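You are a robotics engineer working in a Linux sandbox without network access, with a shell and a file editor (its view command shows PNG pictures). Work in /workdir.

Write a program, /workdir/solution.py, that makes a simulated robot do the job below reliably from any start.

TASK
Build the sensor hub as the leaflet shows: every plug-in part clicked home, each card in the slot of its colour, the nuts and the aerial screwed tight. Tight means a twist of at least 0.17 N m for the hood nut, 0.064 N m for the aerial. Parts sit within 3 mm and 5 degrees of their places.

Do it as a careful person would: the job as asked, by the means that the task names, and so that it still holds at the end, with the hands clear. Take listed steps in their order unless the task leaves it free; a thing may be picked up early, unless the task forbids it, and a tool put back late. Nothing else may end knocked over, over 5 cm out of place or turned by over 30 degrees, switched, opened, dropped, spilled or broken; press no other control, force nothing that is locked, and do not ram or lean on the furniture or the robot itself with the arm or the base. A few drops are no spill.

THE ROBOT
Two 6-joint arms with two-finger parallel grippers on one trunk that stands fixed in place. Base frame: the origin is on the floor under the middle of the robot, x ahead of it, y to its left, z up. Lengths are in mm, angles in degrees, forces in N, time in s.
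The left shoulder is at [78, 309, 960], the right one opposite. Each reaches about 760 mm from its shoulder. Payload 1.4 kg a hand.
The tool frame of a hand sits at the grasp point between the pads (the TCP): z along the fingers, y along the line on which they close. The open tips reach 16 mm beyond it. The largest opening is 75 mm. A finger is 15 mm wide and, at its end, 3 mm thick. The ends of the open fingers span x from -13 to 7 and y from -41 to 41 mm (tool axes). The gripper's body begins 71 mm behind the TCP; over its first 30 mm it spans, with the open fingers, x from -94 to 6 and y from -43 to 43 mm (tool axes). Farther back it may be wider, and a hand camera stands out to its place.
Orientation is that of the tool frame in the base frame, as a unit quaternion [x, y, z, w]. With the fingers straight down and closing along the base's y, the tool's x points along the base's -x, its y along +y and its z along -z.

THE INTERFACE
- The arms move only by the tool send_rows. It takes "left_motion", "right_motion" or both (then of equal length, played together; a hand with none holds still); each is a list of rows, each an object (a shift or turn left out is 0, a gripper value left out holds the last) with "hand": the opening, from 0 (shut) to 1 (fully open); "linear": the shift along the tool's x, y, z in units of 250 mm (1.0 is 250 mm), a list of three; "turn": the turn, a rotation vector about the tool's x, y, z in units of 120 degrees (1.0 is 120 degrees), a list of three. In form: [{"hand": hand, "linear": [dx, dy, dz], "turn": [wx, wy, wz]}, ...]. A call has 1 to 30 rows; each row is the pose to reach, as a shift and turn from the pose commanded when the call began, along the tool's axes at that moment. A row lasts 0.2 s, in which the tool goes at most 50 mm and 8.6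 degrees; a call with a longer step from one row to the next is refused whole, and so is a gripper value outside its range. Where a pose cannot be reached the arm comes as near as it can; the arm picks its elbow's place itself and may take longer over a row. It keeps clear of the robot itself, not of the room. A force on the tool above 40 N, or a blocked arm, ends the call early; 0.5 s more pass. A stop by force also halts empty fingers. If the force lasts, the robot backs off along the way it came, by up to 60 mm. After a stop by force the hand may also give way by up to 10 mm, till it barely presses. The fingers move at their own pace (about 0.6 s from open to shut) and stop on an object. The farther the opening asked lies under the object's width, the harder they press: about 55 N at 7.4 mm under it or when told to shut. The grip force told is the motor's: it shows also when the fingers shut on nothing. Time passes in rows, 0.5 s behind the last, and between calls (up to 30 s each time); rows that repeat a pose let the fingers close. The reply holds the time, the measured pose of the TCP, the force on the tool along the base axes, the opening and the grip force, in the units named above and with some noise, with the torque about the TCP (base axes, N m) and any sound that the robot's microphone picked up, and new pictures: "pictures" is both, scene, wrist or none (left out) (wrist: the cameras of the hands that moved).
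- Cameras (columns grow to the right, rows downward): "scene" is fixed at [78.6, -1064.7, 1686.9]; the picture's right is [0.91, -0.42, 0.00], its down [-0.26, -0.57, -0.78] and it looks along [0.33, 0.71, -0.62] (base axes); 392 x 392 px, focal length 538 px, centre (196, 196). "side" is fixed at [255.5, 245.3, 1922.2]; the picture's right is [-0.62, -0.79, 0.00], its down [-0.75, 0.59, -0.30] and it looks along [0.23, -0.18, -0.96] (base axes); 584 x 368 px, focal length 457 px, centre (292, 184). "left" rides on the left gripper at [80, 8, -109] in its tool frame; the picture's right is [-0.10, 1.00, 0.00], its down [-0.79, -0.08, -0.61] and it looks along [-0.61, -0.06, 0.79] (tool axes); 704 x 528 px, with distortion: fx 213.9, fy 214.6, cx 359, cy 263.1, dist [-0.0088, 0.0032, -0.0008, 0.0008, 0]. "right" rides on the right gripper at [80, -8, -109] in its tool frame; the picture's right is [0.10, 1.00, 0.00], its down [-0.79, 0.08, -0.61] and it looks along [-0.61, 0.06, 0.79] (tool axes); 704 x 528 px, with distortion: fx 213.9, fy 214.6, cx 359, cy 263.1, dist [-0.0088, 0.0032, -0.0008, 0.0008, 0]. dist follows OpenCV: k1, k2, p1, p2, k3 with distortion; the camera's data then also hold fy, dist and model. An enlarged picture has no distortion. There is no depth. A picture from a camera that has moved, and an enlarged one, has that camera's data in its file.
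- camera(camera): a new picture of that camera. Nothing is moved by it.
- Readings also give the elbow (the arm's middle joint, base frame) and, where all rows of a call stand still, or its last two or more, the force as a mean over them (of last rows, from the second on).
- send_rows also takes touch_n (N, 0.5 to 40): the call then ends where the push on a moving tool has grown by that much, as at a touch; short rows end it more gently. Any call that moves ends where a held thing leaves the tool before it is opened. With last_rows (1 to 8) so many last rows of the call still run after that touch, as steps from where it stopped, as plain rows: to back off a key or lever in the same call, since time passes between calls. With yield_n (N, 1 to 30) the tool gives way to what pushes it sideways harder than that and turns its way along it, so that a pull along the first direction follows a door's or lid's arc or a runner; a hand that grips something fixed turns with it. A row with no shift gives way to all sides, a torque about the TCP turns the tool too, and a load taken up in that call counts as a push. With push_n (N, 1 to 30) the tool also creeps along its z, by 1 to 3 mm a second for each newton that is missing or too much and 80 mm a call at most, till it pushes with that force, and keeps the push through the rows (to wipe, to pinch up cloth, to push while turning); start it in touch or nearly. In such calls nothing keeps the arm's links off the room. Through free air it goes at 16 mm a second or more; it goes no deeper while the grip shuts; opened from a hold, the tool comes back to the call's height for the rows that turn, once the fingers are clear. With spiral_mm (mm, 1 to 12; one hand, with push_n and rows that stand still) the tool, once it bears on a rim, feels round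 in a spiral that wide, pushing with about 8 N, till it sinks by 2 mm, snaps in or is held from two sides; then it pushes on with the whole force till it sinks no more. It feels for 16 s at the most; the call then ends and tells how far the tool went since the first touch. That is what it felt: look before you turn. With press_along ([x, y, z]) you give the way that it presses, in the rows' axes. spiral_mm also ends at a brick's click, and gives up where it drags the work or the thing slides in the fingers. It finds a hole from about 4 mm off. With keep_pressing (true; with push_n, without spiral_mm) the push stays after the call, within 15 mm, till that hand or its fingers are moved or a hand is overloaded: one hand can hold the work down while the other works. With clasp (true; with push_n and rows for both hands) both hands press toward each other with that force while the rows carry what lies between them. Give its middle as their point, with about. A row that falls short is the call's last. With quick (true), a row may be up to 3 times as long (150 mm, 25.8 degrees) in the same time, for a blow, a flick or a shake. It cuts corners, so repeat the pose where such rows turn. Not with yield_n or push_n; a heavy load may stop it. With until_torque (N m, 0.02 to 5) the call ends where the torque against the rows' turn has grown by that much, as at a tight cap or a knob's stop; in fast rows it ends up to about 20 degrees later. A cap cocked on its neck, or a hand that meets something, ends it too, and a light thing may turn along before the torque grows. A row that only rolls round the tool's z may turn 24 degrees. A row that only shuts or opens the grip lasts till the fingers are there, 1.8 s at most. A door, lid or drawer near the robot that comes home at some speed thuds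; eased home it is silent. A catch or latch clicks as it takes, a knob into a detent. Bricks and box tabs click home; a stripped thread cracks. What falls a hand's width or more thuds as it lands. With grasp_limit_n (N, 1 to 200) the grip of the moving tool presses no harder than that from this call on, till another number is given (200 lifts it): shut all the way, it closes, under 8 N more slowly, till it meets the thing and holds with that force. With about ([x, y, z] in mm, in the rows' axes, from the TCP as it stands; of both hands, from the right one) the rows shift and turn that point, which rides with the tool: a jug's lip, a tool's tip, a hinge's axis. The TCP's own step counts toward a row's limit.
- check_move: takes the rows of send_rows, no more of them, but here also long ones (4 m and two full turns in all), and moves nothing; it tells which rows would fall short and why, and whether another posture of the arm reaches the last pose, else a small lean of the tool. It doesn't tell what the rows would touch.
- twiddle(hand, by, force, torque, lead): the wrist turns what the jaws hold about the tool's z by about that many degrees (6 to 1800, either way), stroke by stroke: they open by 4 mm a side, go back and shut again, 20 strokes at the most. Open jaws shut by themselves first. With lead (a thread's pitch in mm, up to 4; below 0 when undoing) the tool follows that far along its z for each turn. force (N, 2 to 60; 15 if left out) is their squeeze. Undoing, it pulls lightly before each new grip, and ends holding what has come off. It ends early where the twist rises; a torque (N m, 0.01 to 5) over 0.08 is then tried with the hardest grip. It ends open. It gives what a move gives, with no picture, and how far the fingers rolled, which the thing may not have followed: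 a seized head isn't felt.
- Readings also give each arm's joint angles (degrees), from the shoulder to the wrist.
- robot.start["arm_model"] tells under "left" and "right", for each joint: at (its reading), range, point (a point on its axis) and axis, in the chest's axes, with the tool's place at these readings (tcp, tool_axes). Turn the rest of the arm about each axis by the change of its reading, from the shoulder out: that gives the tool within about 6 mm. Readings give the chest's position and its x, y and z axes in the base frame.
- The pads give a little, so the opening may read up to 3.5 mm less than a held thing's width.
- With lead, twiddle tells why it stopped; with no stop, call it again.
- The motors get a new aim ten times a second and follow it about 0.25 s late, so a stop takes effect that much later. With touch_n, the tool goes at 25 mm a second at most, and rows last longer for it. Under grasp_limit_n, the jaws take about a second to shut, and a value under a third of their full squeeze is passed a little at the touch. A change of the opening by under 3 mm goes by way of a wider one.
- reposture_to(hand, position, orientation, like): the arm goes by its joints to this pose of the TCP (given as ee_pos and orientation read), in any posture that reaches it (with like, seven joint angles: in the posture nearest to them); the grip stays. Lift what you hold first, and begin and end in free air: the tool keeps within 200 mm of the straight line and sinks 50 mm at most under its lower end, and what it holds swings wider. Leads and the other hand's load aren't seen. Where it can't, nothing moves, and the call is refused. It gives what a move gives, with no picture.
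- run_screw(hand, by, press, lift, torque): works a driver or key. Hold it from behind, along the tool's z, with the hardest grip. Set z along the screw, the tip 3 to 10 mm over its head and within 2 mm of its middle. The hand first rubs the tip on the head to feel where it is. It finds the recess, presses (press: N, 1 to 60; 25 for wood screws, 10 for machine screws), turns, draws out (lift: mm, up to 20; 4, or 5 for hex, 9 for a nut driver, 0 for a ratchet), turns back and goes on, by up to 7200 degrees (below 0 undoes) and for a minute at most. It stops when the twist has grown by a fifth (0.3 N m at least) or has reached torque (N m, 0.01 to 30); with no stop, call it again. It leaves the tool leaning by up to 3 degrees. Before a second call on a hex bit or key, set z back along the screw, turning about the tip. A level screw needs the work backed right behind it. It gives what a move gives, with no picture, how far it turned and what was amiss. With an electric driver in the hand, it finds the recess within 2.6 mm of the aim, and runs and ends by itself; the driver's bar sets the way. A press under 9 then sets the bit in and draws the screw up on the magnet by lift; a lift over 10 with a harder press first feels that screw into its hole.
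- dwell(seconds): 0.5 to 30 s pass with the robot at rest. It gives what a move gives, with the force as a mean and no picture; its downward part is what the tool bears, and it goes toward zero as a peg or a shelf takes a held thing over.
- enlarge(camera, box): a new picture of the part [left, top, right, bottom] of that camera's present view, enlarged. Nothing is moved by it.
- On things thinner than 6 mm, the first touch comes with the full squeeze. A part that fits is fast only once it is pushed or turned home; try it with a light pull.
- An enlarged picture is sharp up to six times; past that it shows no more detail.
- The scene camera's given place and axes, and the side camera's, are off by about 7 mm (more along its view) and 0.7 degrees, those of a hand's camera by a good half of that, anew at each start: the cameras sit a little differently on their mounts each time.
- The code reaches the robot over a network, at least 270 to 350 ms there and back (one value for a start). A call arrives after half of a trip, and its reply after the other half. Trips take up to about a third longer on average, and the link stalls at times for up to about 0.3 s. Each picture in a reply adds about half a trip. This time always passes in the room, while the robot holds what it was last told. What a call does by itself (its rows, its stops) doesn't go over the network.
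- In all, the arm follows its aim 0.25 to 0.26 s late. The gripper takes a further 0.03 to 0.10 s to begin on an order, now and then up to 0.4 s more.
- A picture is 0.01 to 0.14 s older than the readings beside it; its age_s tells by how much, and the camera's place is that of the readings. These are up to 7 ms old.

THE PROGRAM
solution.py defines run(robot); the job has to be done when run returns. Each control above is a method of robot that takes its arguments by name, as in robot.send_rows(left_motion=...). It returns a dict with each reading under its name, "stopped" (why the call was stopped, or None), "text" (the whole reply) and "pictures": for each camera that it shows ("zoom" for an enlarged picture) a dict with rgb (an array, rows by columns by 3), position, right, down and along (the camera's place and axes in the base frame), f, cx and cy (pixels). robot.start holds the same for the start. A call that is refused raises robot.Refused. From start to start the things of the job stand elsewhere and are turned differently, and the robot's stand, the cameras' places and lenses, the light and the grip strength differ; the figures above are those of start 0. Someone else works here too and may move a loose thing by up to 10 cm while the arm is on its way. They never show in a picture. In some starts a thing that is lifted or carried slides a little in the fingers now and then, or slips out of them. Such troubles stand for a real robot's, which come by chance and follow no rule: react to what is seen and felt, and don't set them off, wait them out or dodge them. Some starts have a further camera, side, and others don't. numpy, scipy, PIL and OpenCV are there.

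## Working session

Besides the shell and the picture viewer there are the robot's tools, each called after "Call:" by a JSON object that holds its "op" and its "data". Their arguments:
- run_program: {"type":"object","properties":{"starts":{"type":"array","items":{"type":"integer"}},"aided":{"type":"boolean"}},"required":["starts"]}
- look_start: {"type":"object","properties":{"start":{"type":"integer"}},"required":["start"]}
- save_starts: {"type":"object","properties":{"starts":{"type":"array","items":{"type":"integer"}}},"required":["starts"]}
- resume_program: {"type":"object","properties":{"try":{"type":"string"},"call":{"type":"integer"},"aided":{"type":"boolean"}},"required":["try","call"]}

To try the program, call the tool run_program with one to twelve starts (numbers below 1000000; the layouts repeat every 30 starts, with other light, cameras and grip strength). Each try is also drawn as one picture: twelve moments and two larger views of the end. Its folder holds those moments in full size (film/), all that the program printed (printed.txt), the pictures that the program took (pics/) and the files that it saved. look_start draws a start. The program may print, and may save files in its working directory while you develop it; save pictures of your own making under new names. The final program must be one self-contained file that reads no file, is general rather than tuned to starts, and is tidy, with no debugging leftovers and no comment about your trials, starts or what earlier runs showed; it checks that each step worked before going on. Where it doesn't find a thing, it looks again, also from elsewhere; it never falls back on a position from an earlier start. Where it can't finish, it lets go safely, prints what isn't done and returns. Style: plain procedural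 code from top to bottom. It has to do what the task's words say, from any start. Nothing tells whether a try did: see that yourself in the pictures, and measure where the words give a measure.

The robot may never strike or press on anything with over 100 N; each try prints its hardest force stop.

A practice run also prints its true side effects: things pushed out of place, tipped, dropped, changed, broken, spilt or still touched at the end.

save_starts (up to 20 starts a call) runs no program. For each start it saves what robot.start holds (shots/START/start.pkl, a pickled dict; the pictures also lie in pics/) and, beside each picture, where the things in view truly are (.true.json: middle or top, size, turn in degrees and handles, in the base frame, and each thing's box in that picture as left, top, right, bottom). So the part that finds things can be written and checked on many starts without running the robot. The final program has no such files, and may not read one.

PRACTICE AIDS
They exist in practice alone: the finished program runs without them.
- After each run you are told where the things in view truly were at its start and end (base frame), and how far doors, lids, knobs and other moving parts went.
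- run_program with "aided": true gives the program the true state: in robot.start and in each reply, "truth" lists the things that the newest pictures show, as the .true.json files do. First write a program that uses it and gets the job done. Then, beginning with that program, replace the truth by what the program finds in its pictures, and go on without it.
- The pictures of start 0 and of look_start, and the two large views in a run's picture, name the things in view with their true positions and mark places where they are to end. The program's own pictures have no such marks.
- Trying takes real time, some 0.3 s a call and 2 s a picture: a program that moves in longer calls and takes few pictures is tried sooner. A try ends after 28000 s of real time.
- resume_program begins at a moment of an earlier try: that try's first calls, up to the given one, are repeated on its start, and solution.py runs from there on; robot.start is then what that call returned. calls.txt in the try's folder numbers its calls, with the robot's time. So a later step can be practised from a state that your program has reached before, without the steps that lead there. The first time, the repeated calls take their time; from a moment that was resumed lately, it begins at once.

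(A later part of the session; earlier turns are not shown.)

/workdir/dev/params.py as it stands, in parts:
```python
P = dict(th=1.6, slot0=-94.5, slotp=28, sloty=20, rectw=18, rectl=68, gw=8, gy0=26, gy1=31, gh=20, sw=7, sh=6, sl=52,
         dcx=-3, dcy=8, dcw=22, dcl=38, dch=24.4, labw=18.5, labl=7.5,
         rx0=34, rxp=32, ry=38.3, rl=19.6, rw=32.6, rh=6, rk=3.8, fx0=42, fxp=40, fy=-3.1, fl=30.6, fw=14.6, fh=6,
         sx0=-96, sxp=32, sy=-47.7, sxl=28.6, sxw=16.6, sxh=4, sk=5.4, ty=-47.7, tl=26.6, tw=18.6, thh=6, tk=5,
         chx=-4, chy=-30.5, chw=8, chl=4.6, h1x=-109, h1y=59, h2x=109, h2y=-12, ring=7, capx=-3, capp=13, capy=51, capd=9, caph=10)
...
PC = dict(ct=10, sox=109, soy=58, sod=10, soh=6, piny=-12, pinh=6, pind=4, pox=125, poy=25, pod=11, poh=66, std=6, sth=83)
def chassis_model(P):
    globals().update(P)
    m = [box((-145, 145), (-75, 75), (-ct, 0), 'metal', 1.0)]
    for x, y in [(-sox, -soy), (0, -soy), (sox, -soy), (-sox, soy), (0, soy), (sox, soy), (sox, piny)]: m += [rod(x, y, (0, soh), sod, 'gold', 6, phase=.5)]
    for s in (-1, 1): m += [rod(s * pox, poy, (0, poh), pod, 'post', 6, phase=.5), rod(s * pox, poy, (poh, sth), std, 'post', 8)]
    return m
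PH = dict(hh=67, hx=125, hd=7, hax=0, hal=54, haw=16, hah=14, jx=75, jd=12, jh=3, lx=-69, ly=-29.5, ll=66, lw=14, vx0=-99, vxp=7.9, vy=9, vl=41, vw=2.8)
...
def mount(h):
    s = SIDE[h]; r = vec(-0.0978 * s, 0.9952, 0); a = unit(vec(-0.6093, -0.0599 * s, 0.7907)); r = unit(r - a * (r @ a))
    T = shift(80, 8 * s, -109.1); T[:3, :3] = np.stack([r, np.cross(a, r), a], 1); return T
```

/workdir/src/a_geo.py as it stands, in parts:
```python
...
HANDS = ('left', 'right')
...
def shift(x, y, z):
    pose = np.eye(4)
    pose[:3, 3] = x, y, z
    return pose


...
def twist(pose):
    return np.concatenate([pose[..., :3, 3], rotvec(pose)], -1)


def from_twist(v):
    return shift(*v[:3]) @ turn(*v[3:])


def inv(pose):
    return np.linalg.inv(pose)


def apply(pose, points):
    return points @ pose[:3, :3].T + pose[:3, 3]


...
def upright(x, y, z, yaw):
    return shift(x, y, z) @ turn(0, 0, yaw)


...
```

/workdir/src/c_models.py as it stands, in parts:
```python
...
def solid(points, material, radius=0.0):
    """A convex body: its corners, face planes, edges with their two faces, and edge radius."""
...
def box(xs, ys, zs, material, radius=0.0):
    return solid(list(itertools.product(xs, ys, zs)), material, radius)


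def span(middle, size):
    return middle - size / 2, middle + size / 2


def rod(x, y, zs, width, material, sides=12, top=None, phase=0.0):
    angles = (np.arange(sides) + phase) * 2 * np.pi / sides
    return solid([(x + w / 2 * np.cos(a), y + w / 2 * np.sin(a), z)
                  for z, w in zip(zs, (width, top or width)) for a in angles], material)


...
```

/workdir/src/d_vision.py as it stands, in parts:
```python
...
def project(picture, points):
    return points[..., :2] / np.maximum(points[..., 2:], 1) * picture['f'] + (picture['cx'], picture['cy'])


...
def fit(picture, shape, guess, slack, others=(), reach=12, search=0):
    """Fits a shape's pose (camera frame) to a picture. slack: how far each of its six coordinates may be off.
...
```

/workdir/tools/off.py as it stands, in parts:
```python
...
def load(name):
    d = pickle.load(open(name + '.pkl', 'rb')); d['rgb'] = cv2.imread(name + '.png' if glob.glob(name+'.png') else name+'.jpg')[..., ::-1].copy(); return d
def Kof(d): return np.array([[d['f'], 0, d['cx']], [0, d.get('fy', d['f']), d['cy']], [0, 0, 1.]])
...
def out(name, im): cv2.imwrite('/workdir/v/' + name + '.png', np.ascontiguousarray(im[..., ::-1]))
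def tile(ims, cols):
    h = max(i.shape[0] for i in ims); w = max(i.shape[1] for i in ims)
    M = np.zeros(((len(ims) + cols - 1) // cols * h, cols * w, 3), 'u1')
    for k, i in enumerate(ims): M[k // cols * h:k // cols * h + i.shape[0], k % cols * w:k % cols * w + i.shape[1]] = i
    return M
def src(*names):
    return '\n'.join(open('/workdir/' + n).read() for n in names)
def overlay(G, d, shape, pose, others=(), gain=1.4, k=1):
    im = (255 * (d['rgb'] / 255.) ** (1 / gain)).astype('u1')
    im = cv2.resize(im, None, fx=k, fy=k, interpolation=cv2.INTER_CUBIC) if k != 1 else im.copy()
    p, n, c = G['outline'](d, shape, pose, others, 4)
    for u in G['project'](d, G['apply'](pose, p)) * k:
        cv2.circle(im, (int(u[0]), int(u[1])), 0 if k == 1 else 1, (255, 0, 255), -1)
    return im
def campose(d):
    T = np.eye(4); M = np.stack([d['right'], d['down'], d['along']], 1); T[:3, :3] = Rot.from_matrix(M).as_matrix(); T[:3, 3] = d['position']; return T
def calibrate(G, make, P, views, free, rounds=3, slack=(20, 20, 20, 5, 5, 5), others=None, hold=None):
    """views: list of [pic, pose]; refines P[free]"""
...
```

View /workdir/v/a.png

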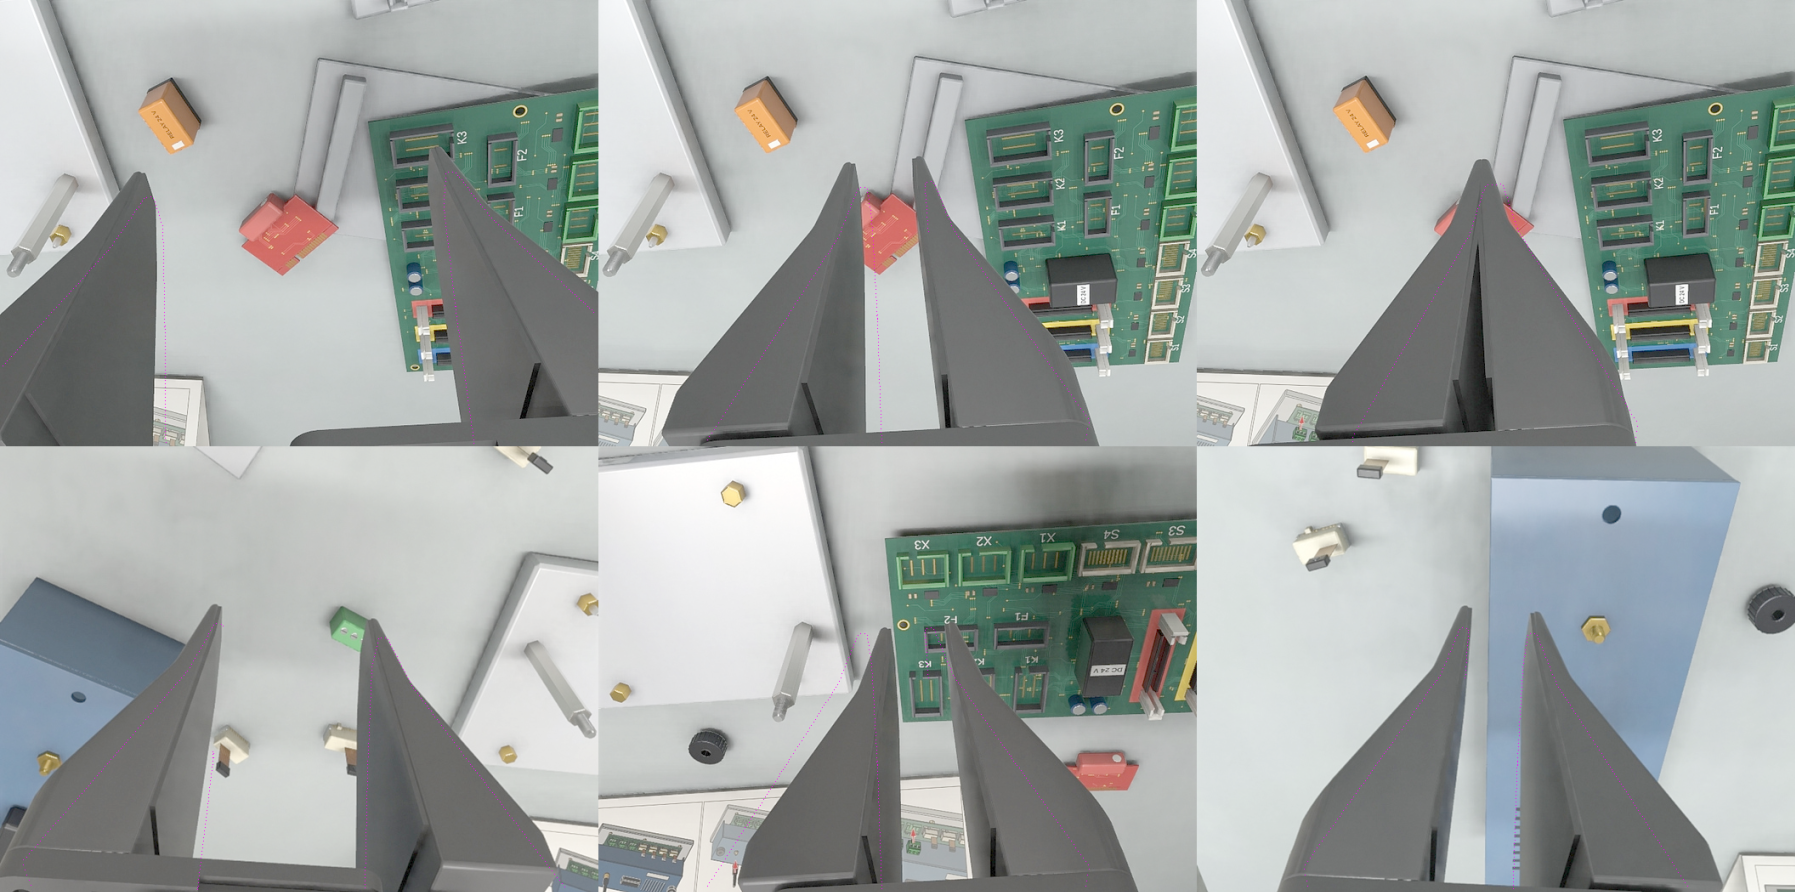

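View /workdir/v/b.png

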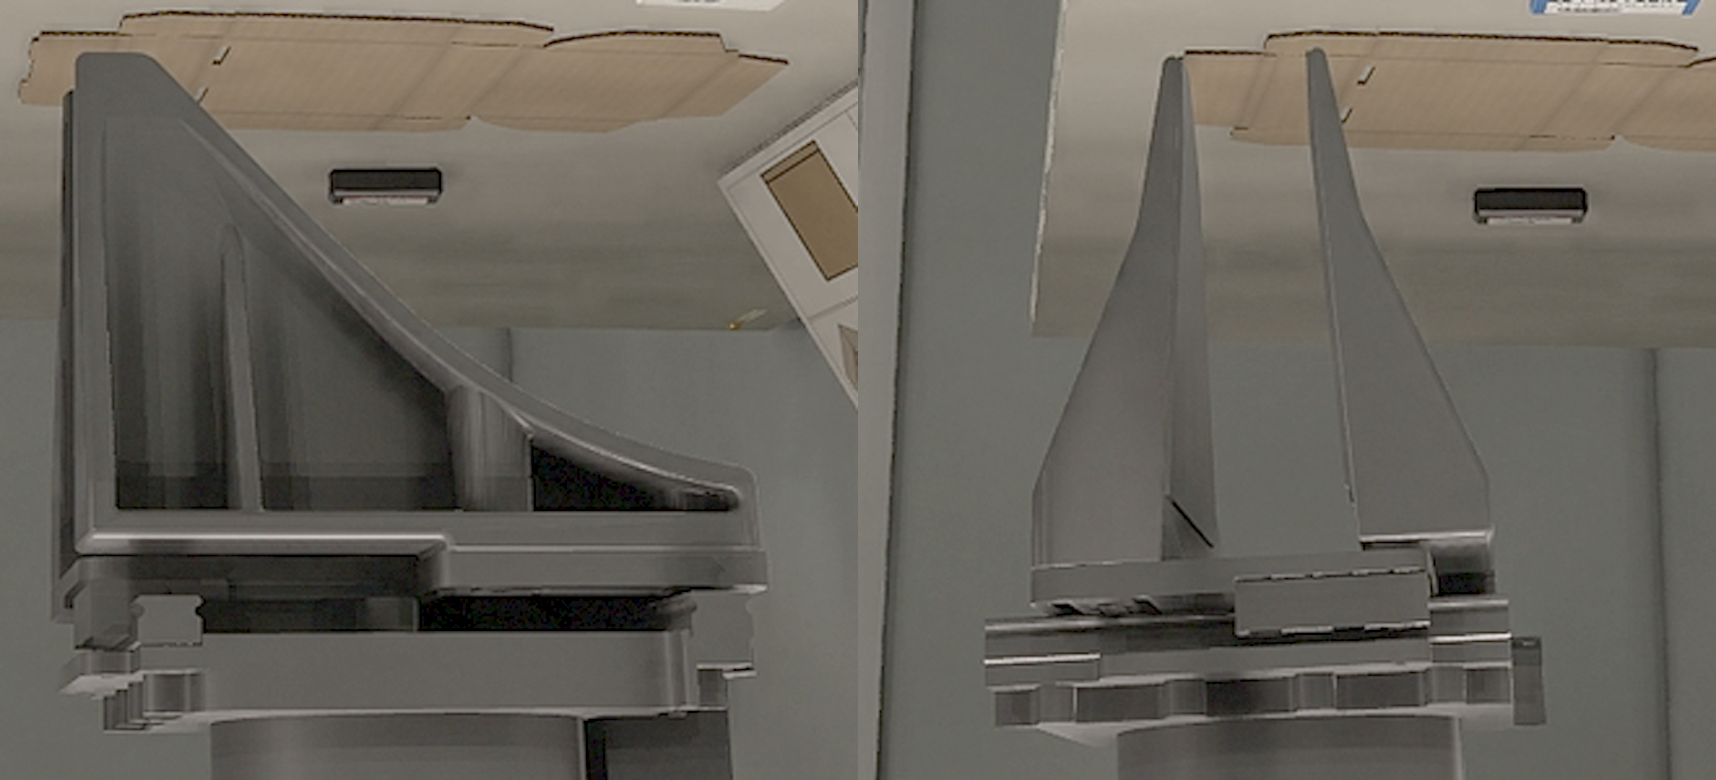

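```bash
cd /workdir; cat >> dev/params.py <<'E'
PF = dict(z0=9, xa0=-5, xb=6, t0=2.4, g0=0, d1=26, xa1=-30, t1=8, g1=1.8, d2=46, xa2=-49, t2=16, g2=3.1, d3=66, xa3=-75, t3=25.5, g3=4.5, d0=0)
def finger_model(P, w):
    m = []
    for s in (-1, 1):
        ring = [[(x, s * (w / 2 + y), P['z0'] - P[f'd{i}']) for x in (P[f'xa{i}'], P['xb']) for y in (P[f'g{i}'], P[f't{i}'])] for i in range(4)]
        m += [solid(ring[i] + ring[i + 1], 'black') for i in range(3)]
    return m
E
cat > /tmp/t.py <<'E'
import sys,time; sys.path.insert(0,'/workdir/tools')
from off import *
exec(src('src/a_geo.py','src/c_models.py','src/d_vision.py','dev/params.py')); G=globals()
def wide(P,ws): return finger_model(P,ws)
V=[]
for st in (4,7,8,16):
  for h in HANDS:
    for g in (75,40,15,0):
      d=load(f'/workdir/runs/006_start{st}/fin_{h}{g}'); w=d['r'][h+'_grip_width']
      pose,sh,_=fit(d,finger_model(PF,w),inv(mount(h)),(5,5,5,.01,.01,.01),reach=24,search=40)
      V.append([d,pose,w,st,h,g])
free=['t0','g0','d1','t1','g1','xa1','t2','g2','xa2','t3','g3','xa0']
for it in range(4):
    rowsJ=[];rs=[];ws=[]
    for k,(d,pose,w,st,h,g) in enumerate(V):
        m=finger_model(PF,w); pose,sh,_=fit(d,m,pose,(5,5,5,.01,.01,.01) if it==0 else (.01,)*6,reach=6); V[k][1]=pose
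        pt,n,tg,wt,(idt,off)=fit.last
        def pts(m): return np.array([m[int(i)]['points'][int(a)]*(1-u)+m[int(i)]['points'][int(b)]*u for i,a,b,u in idt])
        def res(p,T): return ((project(d,apply(T,p))-tg)*n).sum(1)
        if it==0: pose=V[k//4*4][1]; V[k][1]=pose
        p0=pts(m); r=res(p0,pose); J=np.zeros((len(r),len(free)+48))
        for j,f in enumerate(free): J[:,j]=(res(pts(finger_model({**PF,f:PF[f]+.01},w)),pose)-r)/.01
        for j,e in enumerate(np.eye(6)): J[:,len(free)+k//4*6+j]=(res(p0,pose@from_twist(.01*e))-r)/.01
        rowsJ.append(J);rs.append(r);ws.append(wt*(p0[:,2]>-48))
    J=np.concatenate(rowsJ);r=np.concatenate(rs);w=np.concatenate(ws)/(1+(r/3)**2 if it else 1)
    pri=np.r_[np.ones(len(free))*3,np.tile([.1,.1,.1,30,30,30],8)]
    x0=np.r_[np.zeros(len(free)),np.concatenate([twist(mount(V[4*k][4])@V[4*k][1]) for k in range(8)])]
    x=-np.linalg.solve((J.T*w)@J+np.diag(pri),(J.T*w)@r+pri*x0)
    for f,dx in zip(free,x): PF[f]+=dx
    for k in range(32): V[k][1]=V[k][1]@from_twist(x[len(free)+k//4*6:][:6])
    print('rms',np.sqrt((w*r*r).sum()/w.sum()))
print({k:round(float(v),2) for k,v in PF.items()})
for k in range(8): print(V[4*k][3:5],twist(mount(V[4*k][4])@V[4*k][1]))
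out('a',tile([overlay(G,{**V[k][0]},finger_model(PF,V[k][2]),V[k][1],gain=2)[120:400,100:620] for k in (8,10,11,21,2,30)],3))
# average offset over the start pictures
O=[]
for n in range(20):
  s=pickle.load(open(f'/workdir/shots/{n}/start.pkl','rb'))
  for h in HANDS:
    d=dict(s['pictures'][h]); K=Kof(d); K2=K.copy(); K2[:2,2]-=.5; K3=np.array([[428,0,351.5],[0,428,263.5],[0,0,1.]])
    mx,my=cv2.initUndistortRectifyMap(K2,d['dist'],None,K3,(704,528),cv2.CV_32FC1)
    e={'rgb':cv2.remap(d['rgb'],mx,my,cv2.INTER_CUBIC),'f':428,'cx':352,'cy':264}
    pose,sh,_=fit(e,finger_model(PF,75),inv(mount(h)),(5,5,5,.1,.1,.1),reach=12,search=30)
    if sh>.6: O.append(twist(mount(h)@pose))
O=np.array(O); print(len(O),O.mean(0),O.std(0))
E
python3 /tmp/t.py
```

```text
rms 3.7159940443959356
rms 0.6466596701864922
rms 0.57253129420788
rms 0.5394660000529126
{'z0': 9.0, 'xa0': -7.88, 'xb': 6.0, 't0': 2.0, 'g0': -0.06, 'd1': 25.93, 'xa1': -30.38, 't1': 6.53, 'g1': 0.79, 'd2': 46.0, 'xa2': -47.77, 't2': 14.83, 'g2': 2.01, 'd3': 66.0, 'xa3': -75.0, 't3': 23.29, 'g3': 4.09, 'd0': 0.0}
[4, 'left'] [-5.07  5.43 10.23  0.05 -0.05 -0.12]
[4, 'right'] [-2.27  0.01  7.18 -0.32 -0.03 -0.08]
[7, 'left'] [ 4.28 -3.05  5.03 -0.42  0.62 -0.32]
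[7, 'right'] [-0.24 -1.32  3.34  0.27 -0.33  0.29]
[8, 'left'] [-0.88 -0.46 11.67  0.24  0.3   0.09]
[8, 'right'] [-0.85 -1.66 10.4  -0.41  0.08  0.08]
[16, 'left'] [ 1.64  3.24  5.15  0.52 -0.15  0.02]
[16, 'right'] [4.19 0.52 3.73 0.2  0.05 0.06]
27 [ 1.88  0.05  2.12 -0.02 -0.06  0.01] [2.89 2.06 2.7  0.13 0.06 0.05]
```

View /workdir/v/a.png

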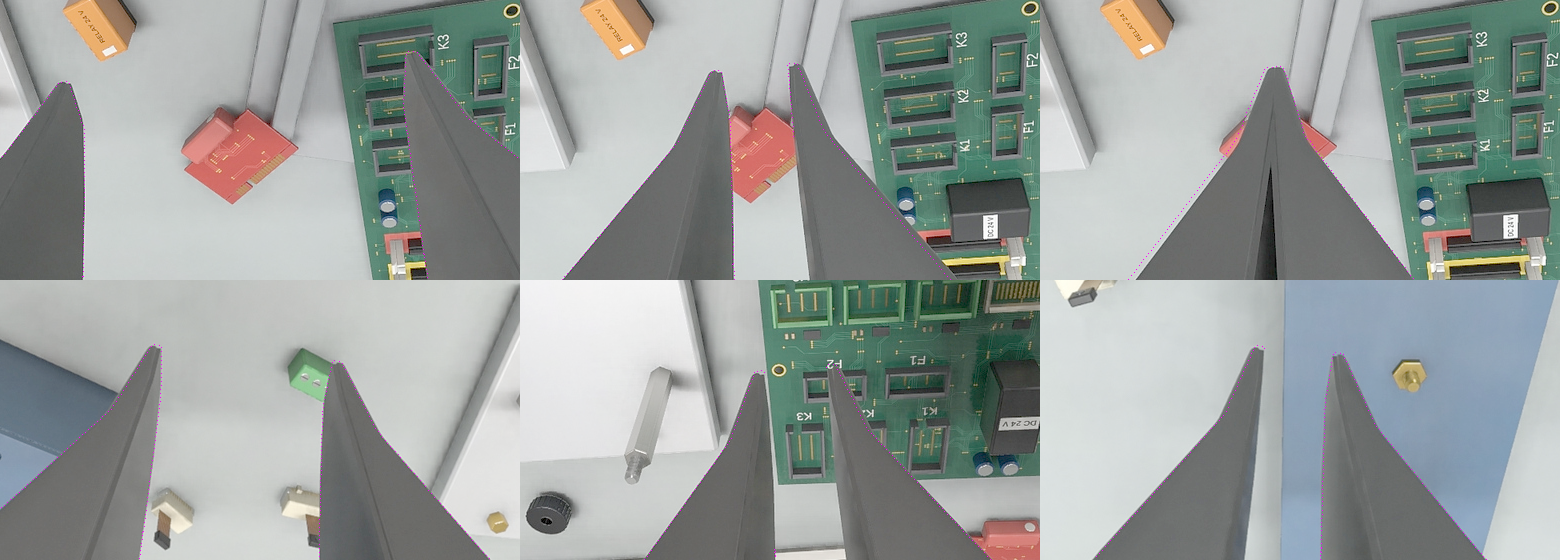

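```bash
cd /workdir; cat >> src/c_models.py <<'E'


def finger_shape(width):
    """Both fingers at an opening and the gripper's body, in the tool frame."""
    sections = [(16, -7, 0, 2), (-10, -30.4, 0.8, 6.5), (-30, -47.8, 2, 14.8), (-50, -75, 4.1, 23.3), (-62, -94, 4.6, 24)]
    shape = [box((-94, 8), (-62, 62), (-100, -60), 'finger')]
    for side in (-1, 1):
        rings = [[(x, side * (width / 2 + y), z) for x in (back, 6) for y in (inner, outer)]
                 for z, back, inner, outer in sections]
        shape += [solid(a + b, 'finger') for a, b in zip(rings, rings[1:])]
    return shape
E
cat >> dev/params.py <<'E'
PC.update(sth=78, poh=63, ct=12)
PH.update(fg=10)
def hood_model(P):
    globals().update(P)
    m = [box((-138, 138), (-45, 47), (-hh, 0), 'hood'), box((-138, 138), (-47, -45), (fg - hh, 0), 'hood'), box(span(hax, hal), span(0, haw), (0, hah), 'black', 1.5), rod(jx, 0, (0, jh), jd, 'gold', 6, phase=.5),
         box(span(lx, ll), span(ly, lw), (0, .05), 'white')]
    m[0] = box((-138, 138), (-38, 47), (-hh, -.1), 'hood'); m[1] = box((-138, 138), (-47, 46.9), (fg - hh, 0), 'hood')
    m += [rod(s * hx, 0, (0, .05), hd, 'black') for s in (-1, 1)]
    return m
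MOUNT = {(4,'left'):(-5.07,5.43,3.23),(4,'right'):(-2.27,0,.18),(7,'left'):(4.28,-3.05,-2),(7,'right'):(-.24,-1.32,-3.66),(8,'left'):(-.88,-.46,4.67),(8,'right'):(-.85,-1.66,3.4),(16,'left'):(1.64,3.24,-1.85),(16,'right'):(4.19,.52,-3.27)}
E
cat > /tmp/t.py <<'E'
import sys,time; sys.path.insert(0,'/workdir/tools')
from off import *
exec(src('src/a_geo.py','src/c_models.py','src/d_vision.py','dev/params.py')); G=globals()
CH={4:(490,103,-88),7:(480,40,-90),8:(522,-16,91),16:(462,80,-80)}; HD={4:(581,-237,-172),7:(558,-294,-84),8:(654,-434,159),16:(549,-247,-177)}
FS=finger_shape(75)
def oth(d): return [(FS,inv(mount(d['h']))@shift(*MOUNT[d['st'],d['h']]))]
def get(st,h,n,m,T):
    d=load(f'/workdir/runs/006_start{st}/cal_{h}{n:02d}'); d['h']=h; d['st']=st; g=inv(campose(d))@T
    pose,sh,inf=fit(d,m,g,(20,20,20,3,3,4),oth(d),reach=24,search=60)
    for k in [k for k in d if isinstance(k,tuple)]: del d[k]
    return [d,pose,sh]
if sys.argv[1]=='c':
  m=chassis_model(PC); V=[get(st,h,n,m,upright(*CH[st][:2],752,CH[st][2])) for st in (7,16,4) for h in HANDS for n in range(8)]
  print([round(v[2],2) for v in V]); V=[v[:2] for v in V if v[2]>.72][:22]
  calibrate(G,chassis_model,PC,V,[k for k in PC if k not in('pinh','pind')],rounds=4,others=oth); m=chassis_model(PC)
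  out('a',tile([overlay(G,v[0],m,v[1],oth(v[0]))[:420] for v in V[1:5]],2))
else:
  m=hood_model(PH); V=[get(st,'right',n,m,upright(*HD[st][:2],807,HD[st][2])) for st in CH for n in range(16,22)]
  print([round(v[2],2) for v in V]); V=[v[:2] for v in V if v[2]>.6]
  calibrate(G,hood_model,PH,V,[k for k in PH if k[0]!='v'],rounds=4,others=oth); m=hood_model(PH)
  out('b',tile([overlay(G,v[0],m,v[1],oth(v[0]))[:420] for v in V[1:12:3]],2))
E
export OMP_NUM_THREADS=1 OPENBLAS_NUM_THREADS=1; (python3 /tmp/t.py c > /tmp/c.txt 2>&1 &  python3 /tmp/t.py h; wait; cat /tmp/c.txt)
```

```text
[0.89, 0.82, 0.88, 0.8, 0.86, 0.86, 0.84, 0.77, 0.72, 0.87, 0.76, 0.85, 0.85, 0.87, 0.87, 0.91, 0.91, 0.8, 0.85, 0.74, 0.87, 0.84, 0.89, 0.87]
share 0.91 share 0.86 share 0.91 share 0.87 share 0.96 share 0.92 share 0.91 share 0.69 share 0.77 share 0.95 share 0.78 share 0.88 share 0.93 share 0.91 share 0.89 share 0.92 share 0.91 share 0.84 share 0.94 share 0.80 share 0.91 share 0.88 share 0.91 share 0.91 
hh=64.70, hx=125.05, hd=5.58, hax=-0.73, hal=52.81, haw=15.34, hah=15.18, jx=74.78, jd=11.82, jh=2.78, lx=-70.24, ly=-30.18, ll=66.44, lw=14.97, fg=7.40
[0.89, 0.88, 0.81, 0.82, 0.82, 0.88, 0.79, 0.68, 0.68, 0.79, 0.72, 0.63, 0.88, 0.71, 0.65, 0.8, 0.77, 0.86, 0.84, 0.66, 0.85, 0.75, 0.86, 0.64, 0.79, 0.82, 0.77, 0.82, 0.82, 0.67, 0.68, 0.86, 0.89, 0.66, 0.7, 0.74, 0.72, 0.75, 0.87, 0.88, 0.64, 0.81, 0.77, 0.7, 0.43, 0.72, 0.81, 0.75]
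share 0.92 share 0.95 share 0.93 share 0.84 share 0.86 share 0.92 share 0.94 share 0.91 share 0.90 share 0.92 share 0.94 share 0.92 share 0.88 share 0.89 share 0.85 share 0.94 share 0.96 share 0.90 share 0.76 share 0.88 share 0.87 share 0.93 
ct=7.35, sox=109.59, soy=58.49, sod=8.73, soh=7.88, piny=-12.10, pox=125.69, poy=23.85, pod=11.28, poh=62.82, std=5.75, sth=79.78
```

View /workdir/v/b.png

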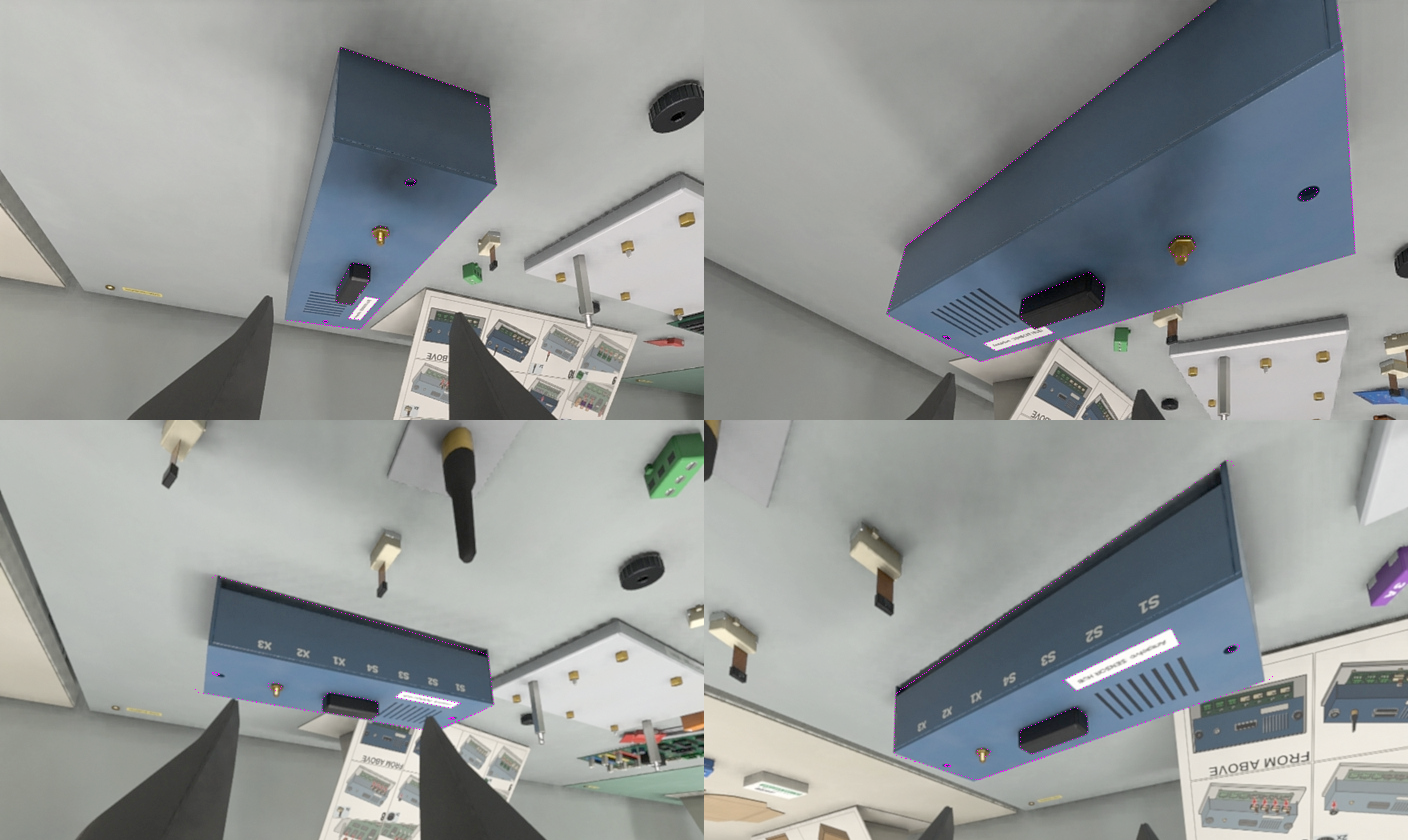

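```bash
cd /workdir; ls; ls src dev tools runs; wc -l src/* dev/* tools/*; cat b.sh
```

```text
__pycache__
b.sh
dev
pics
runs
shots
solution.py
src
start0
tools
v
dev:
e1.py
e2.py
e3.py
e4.py
lib0.py
params.py

runs:
002_start0
003_start0
004_start1
005_start2
006_start16
006_start4
006_start7
006_start8

src:
a_geo.py
c_models.py
d_vision.py

tools:
mont.py
off.py
   80 src/a_geo.py
   66 src/c_models.py
  155 src/d_vision.py
   30 dev/e1.py
   25 dev/e2.py
   18 dev/e3.py
   22 dev/e4.py
  129 dev/lib0.py
   61 dev/params.py
   15 tools/mont.py
   67 tools/off.py
  668 total
#!/bin/bash
cd /workdir; cat "$@" > solution.py; python3 -m py_compile solution.py; date
```

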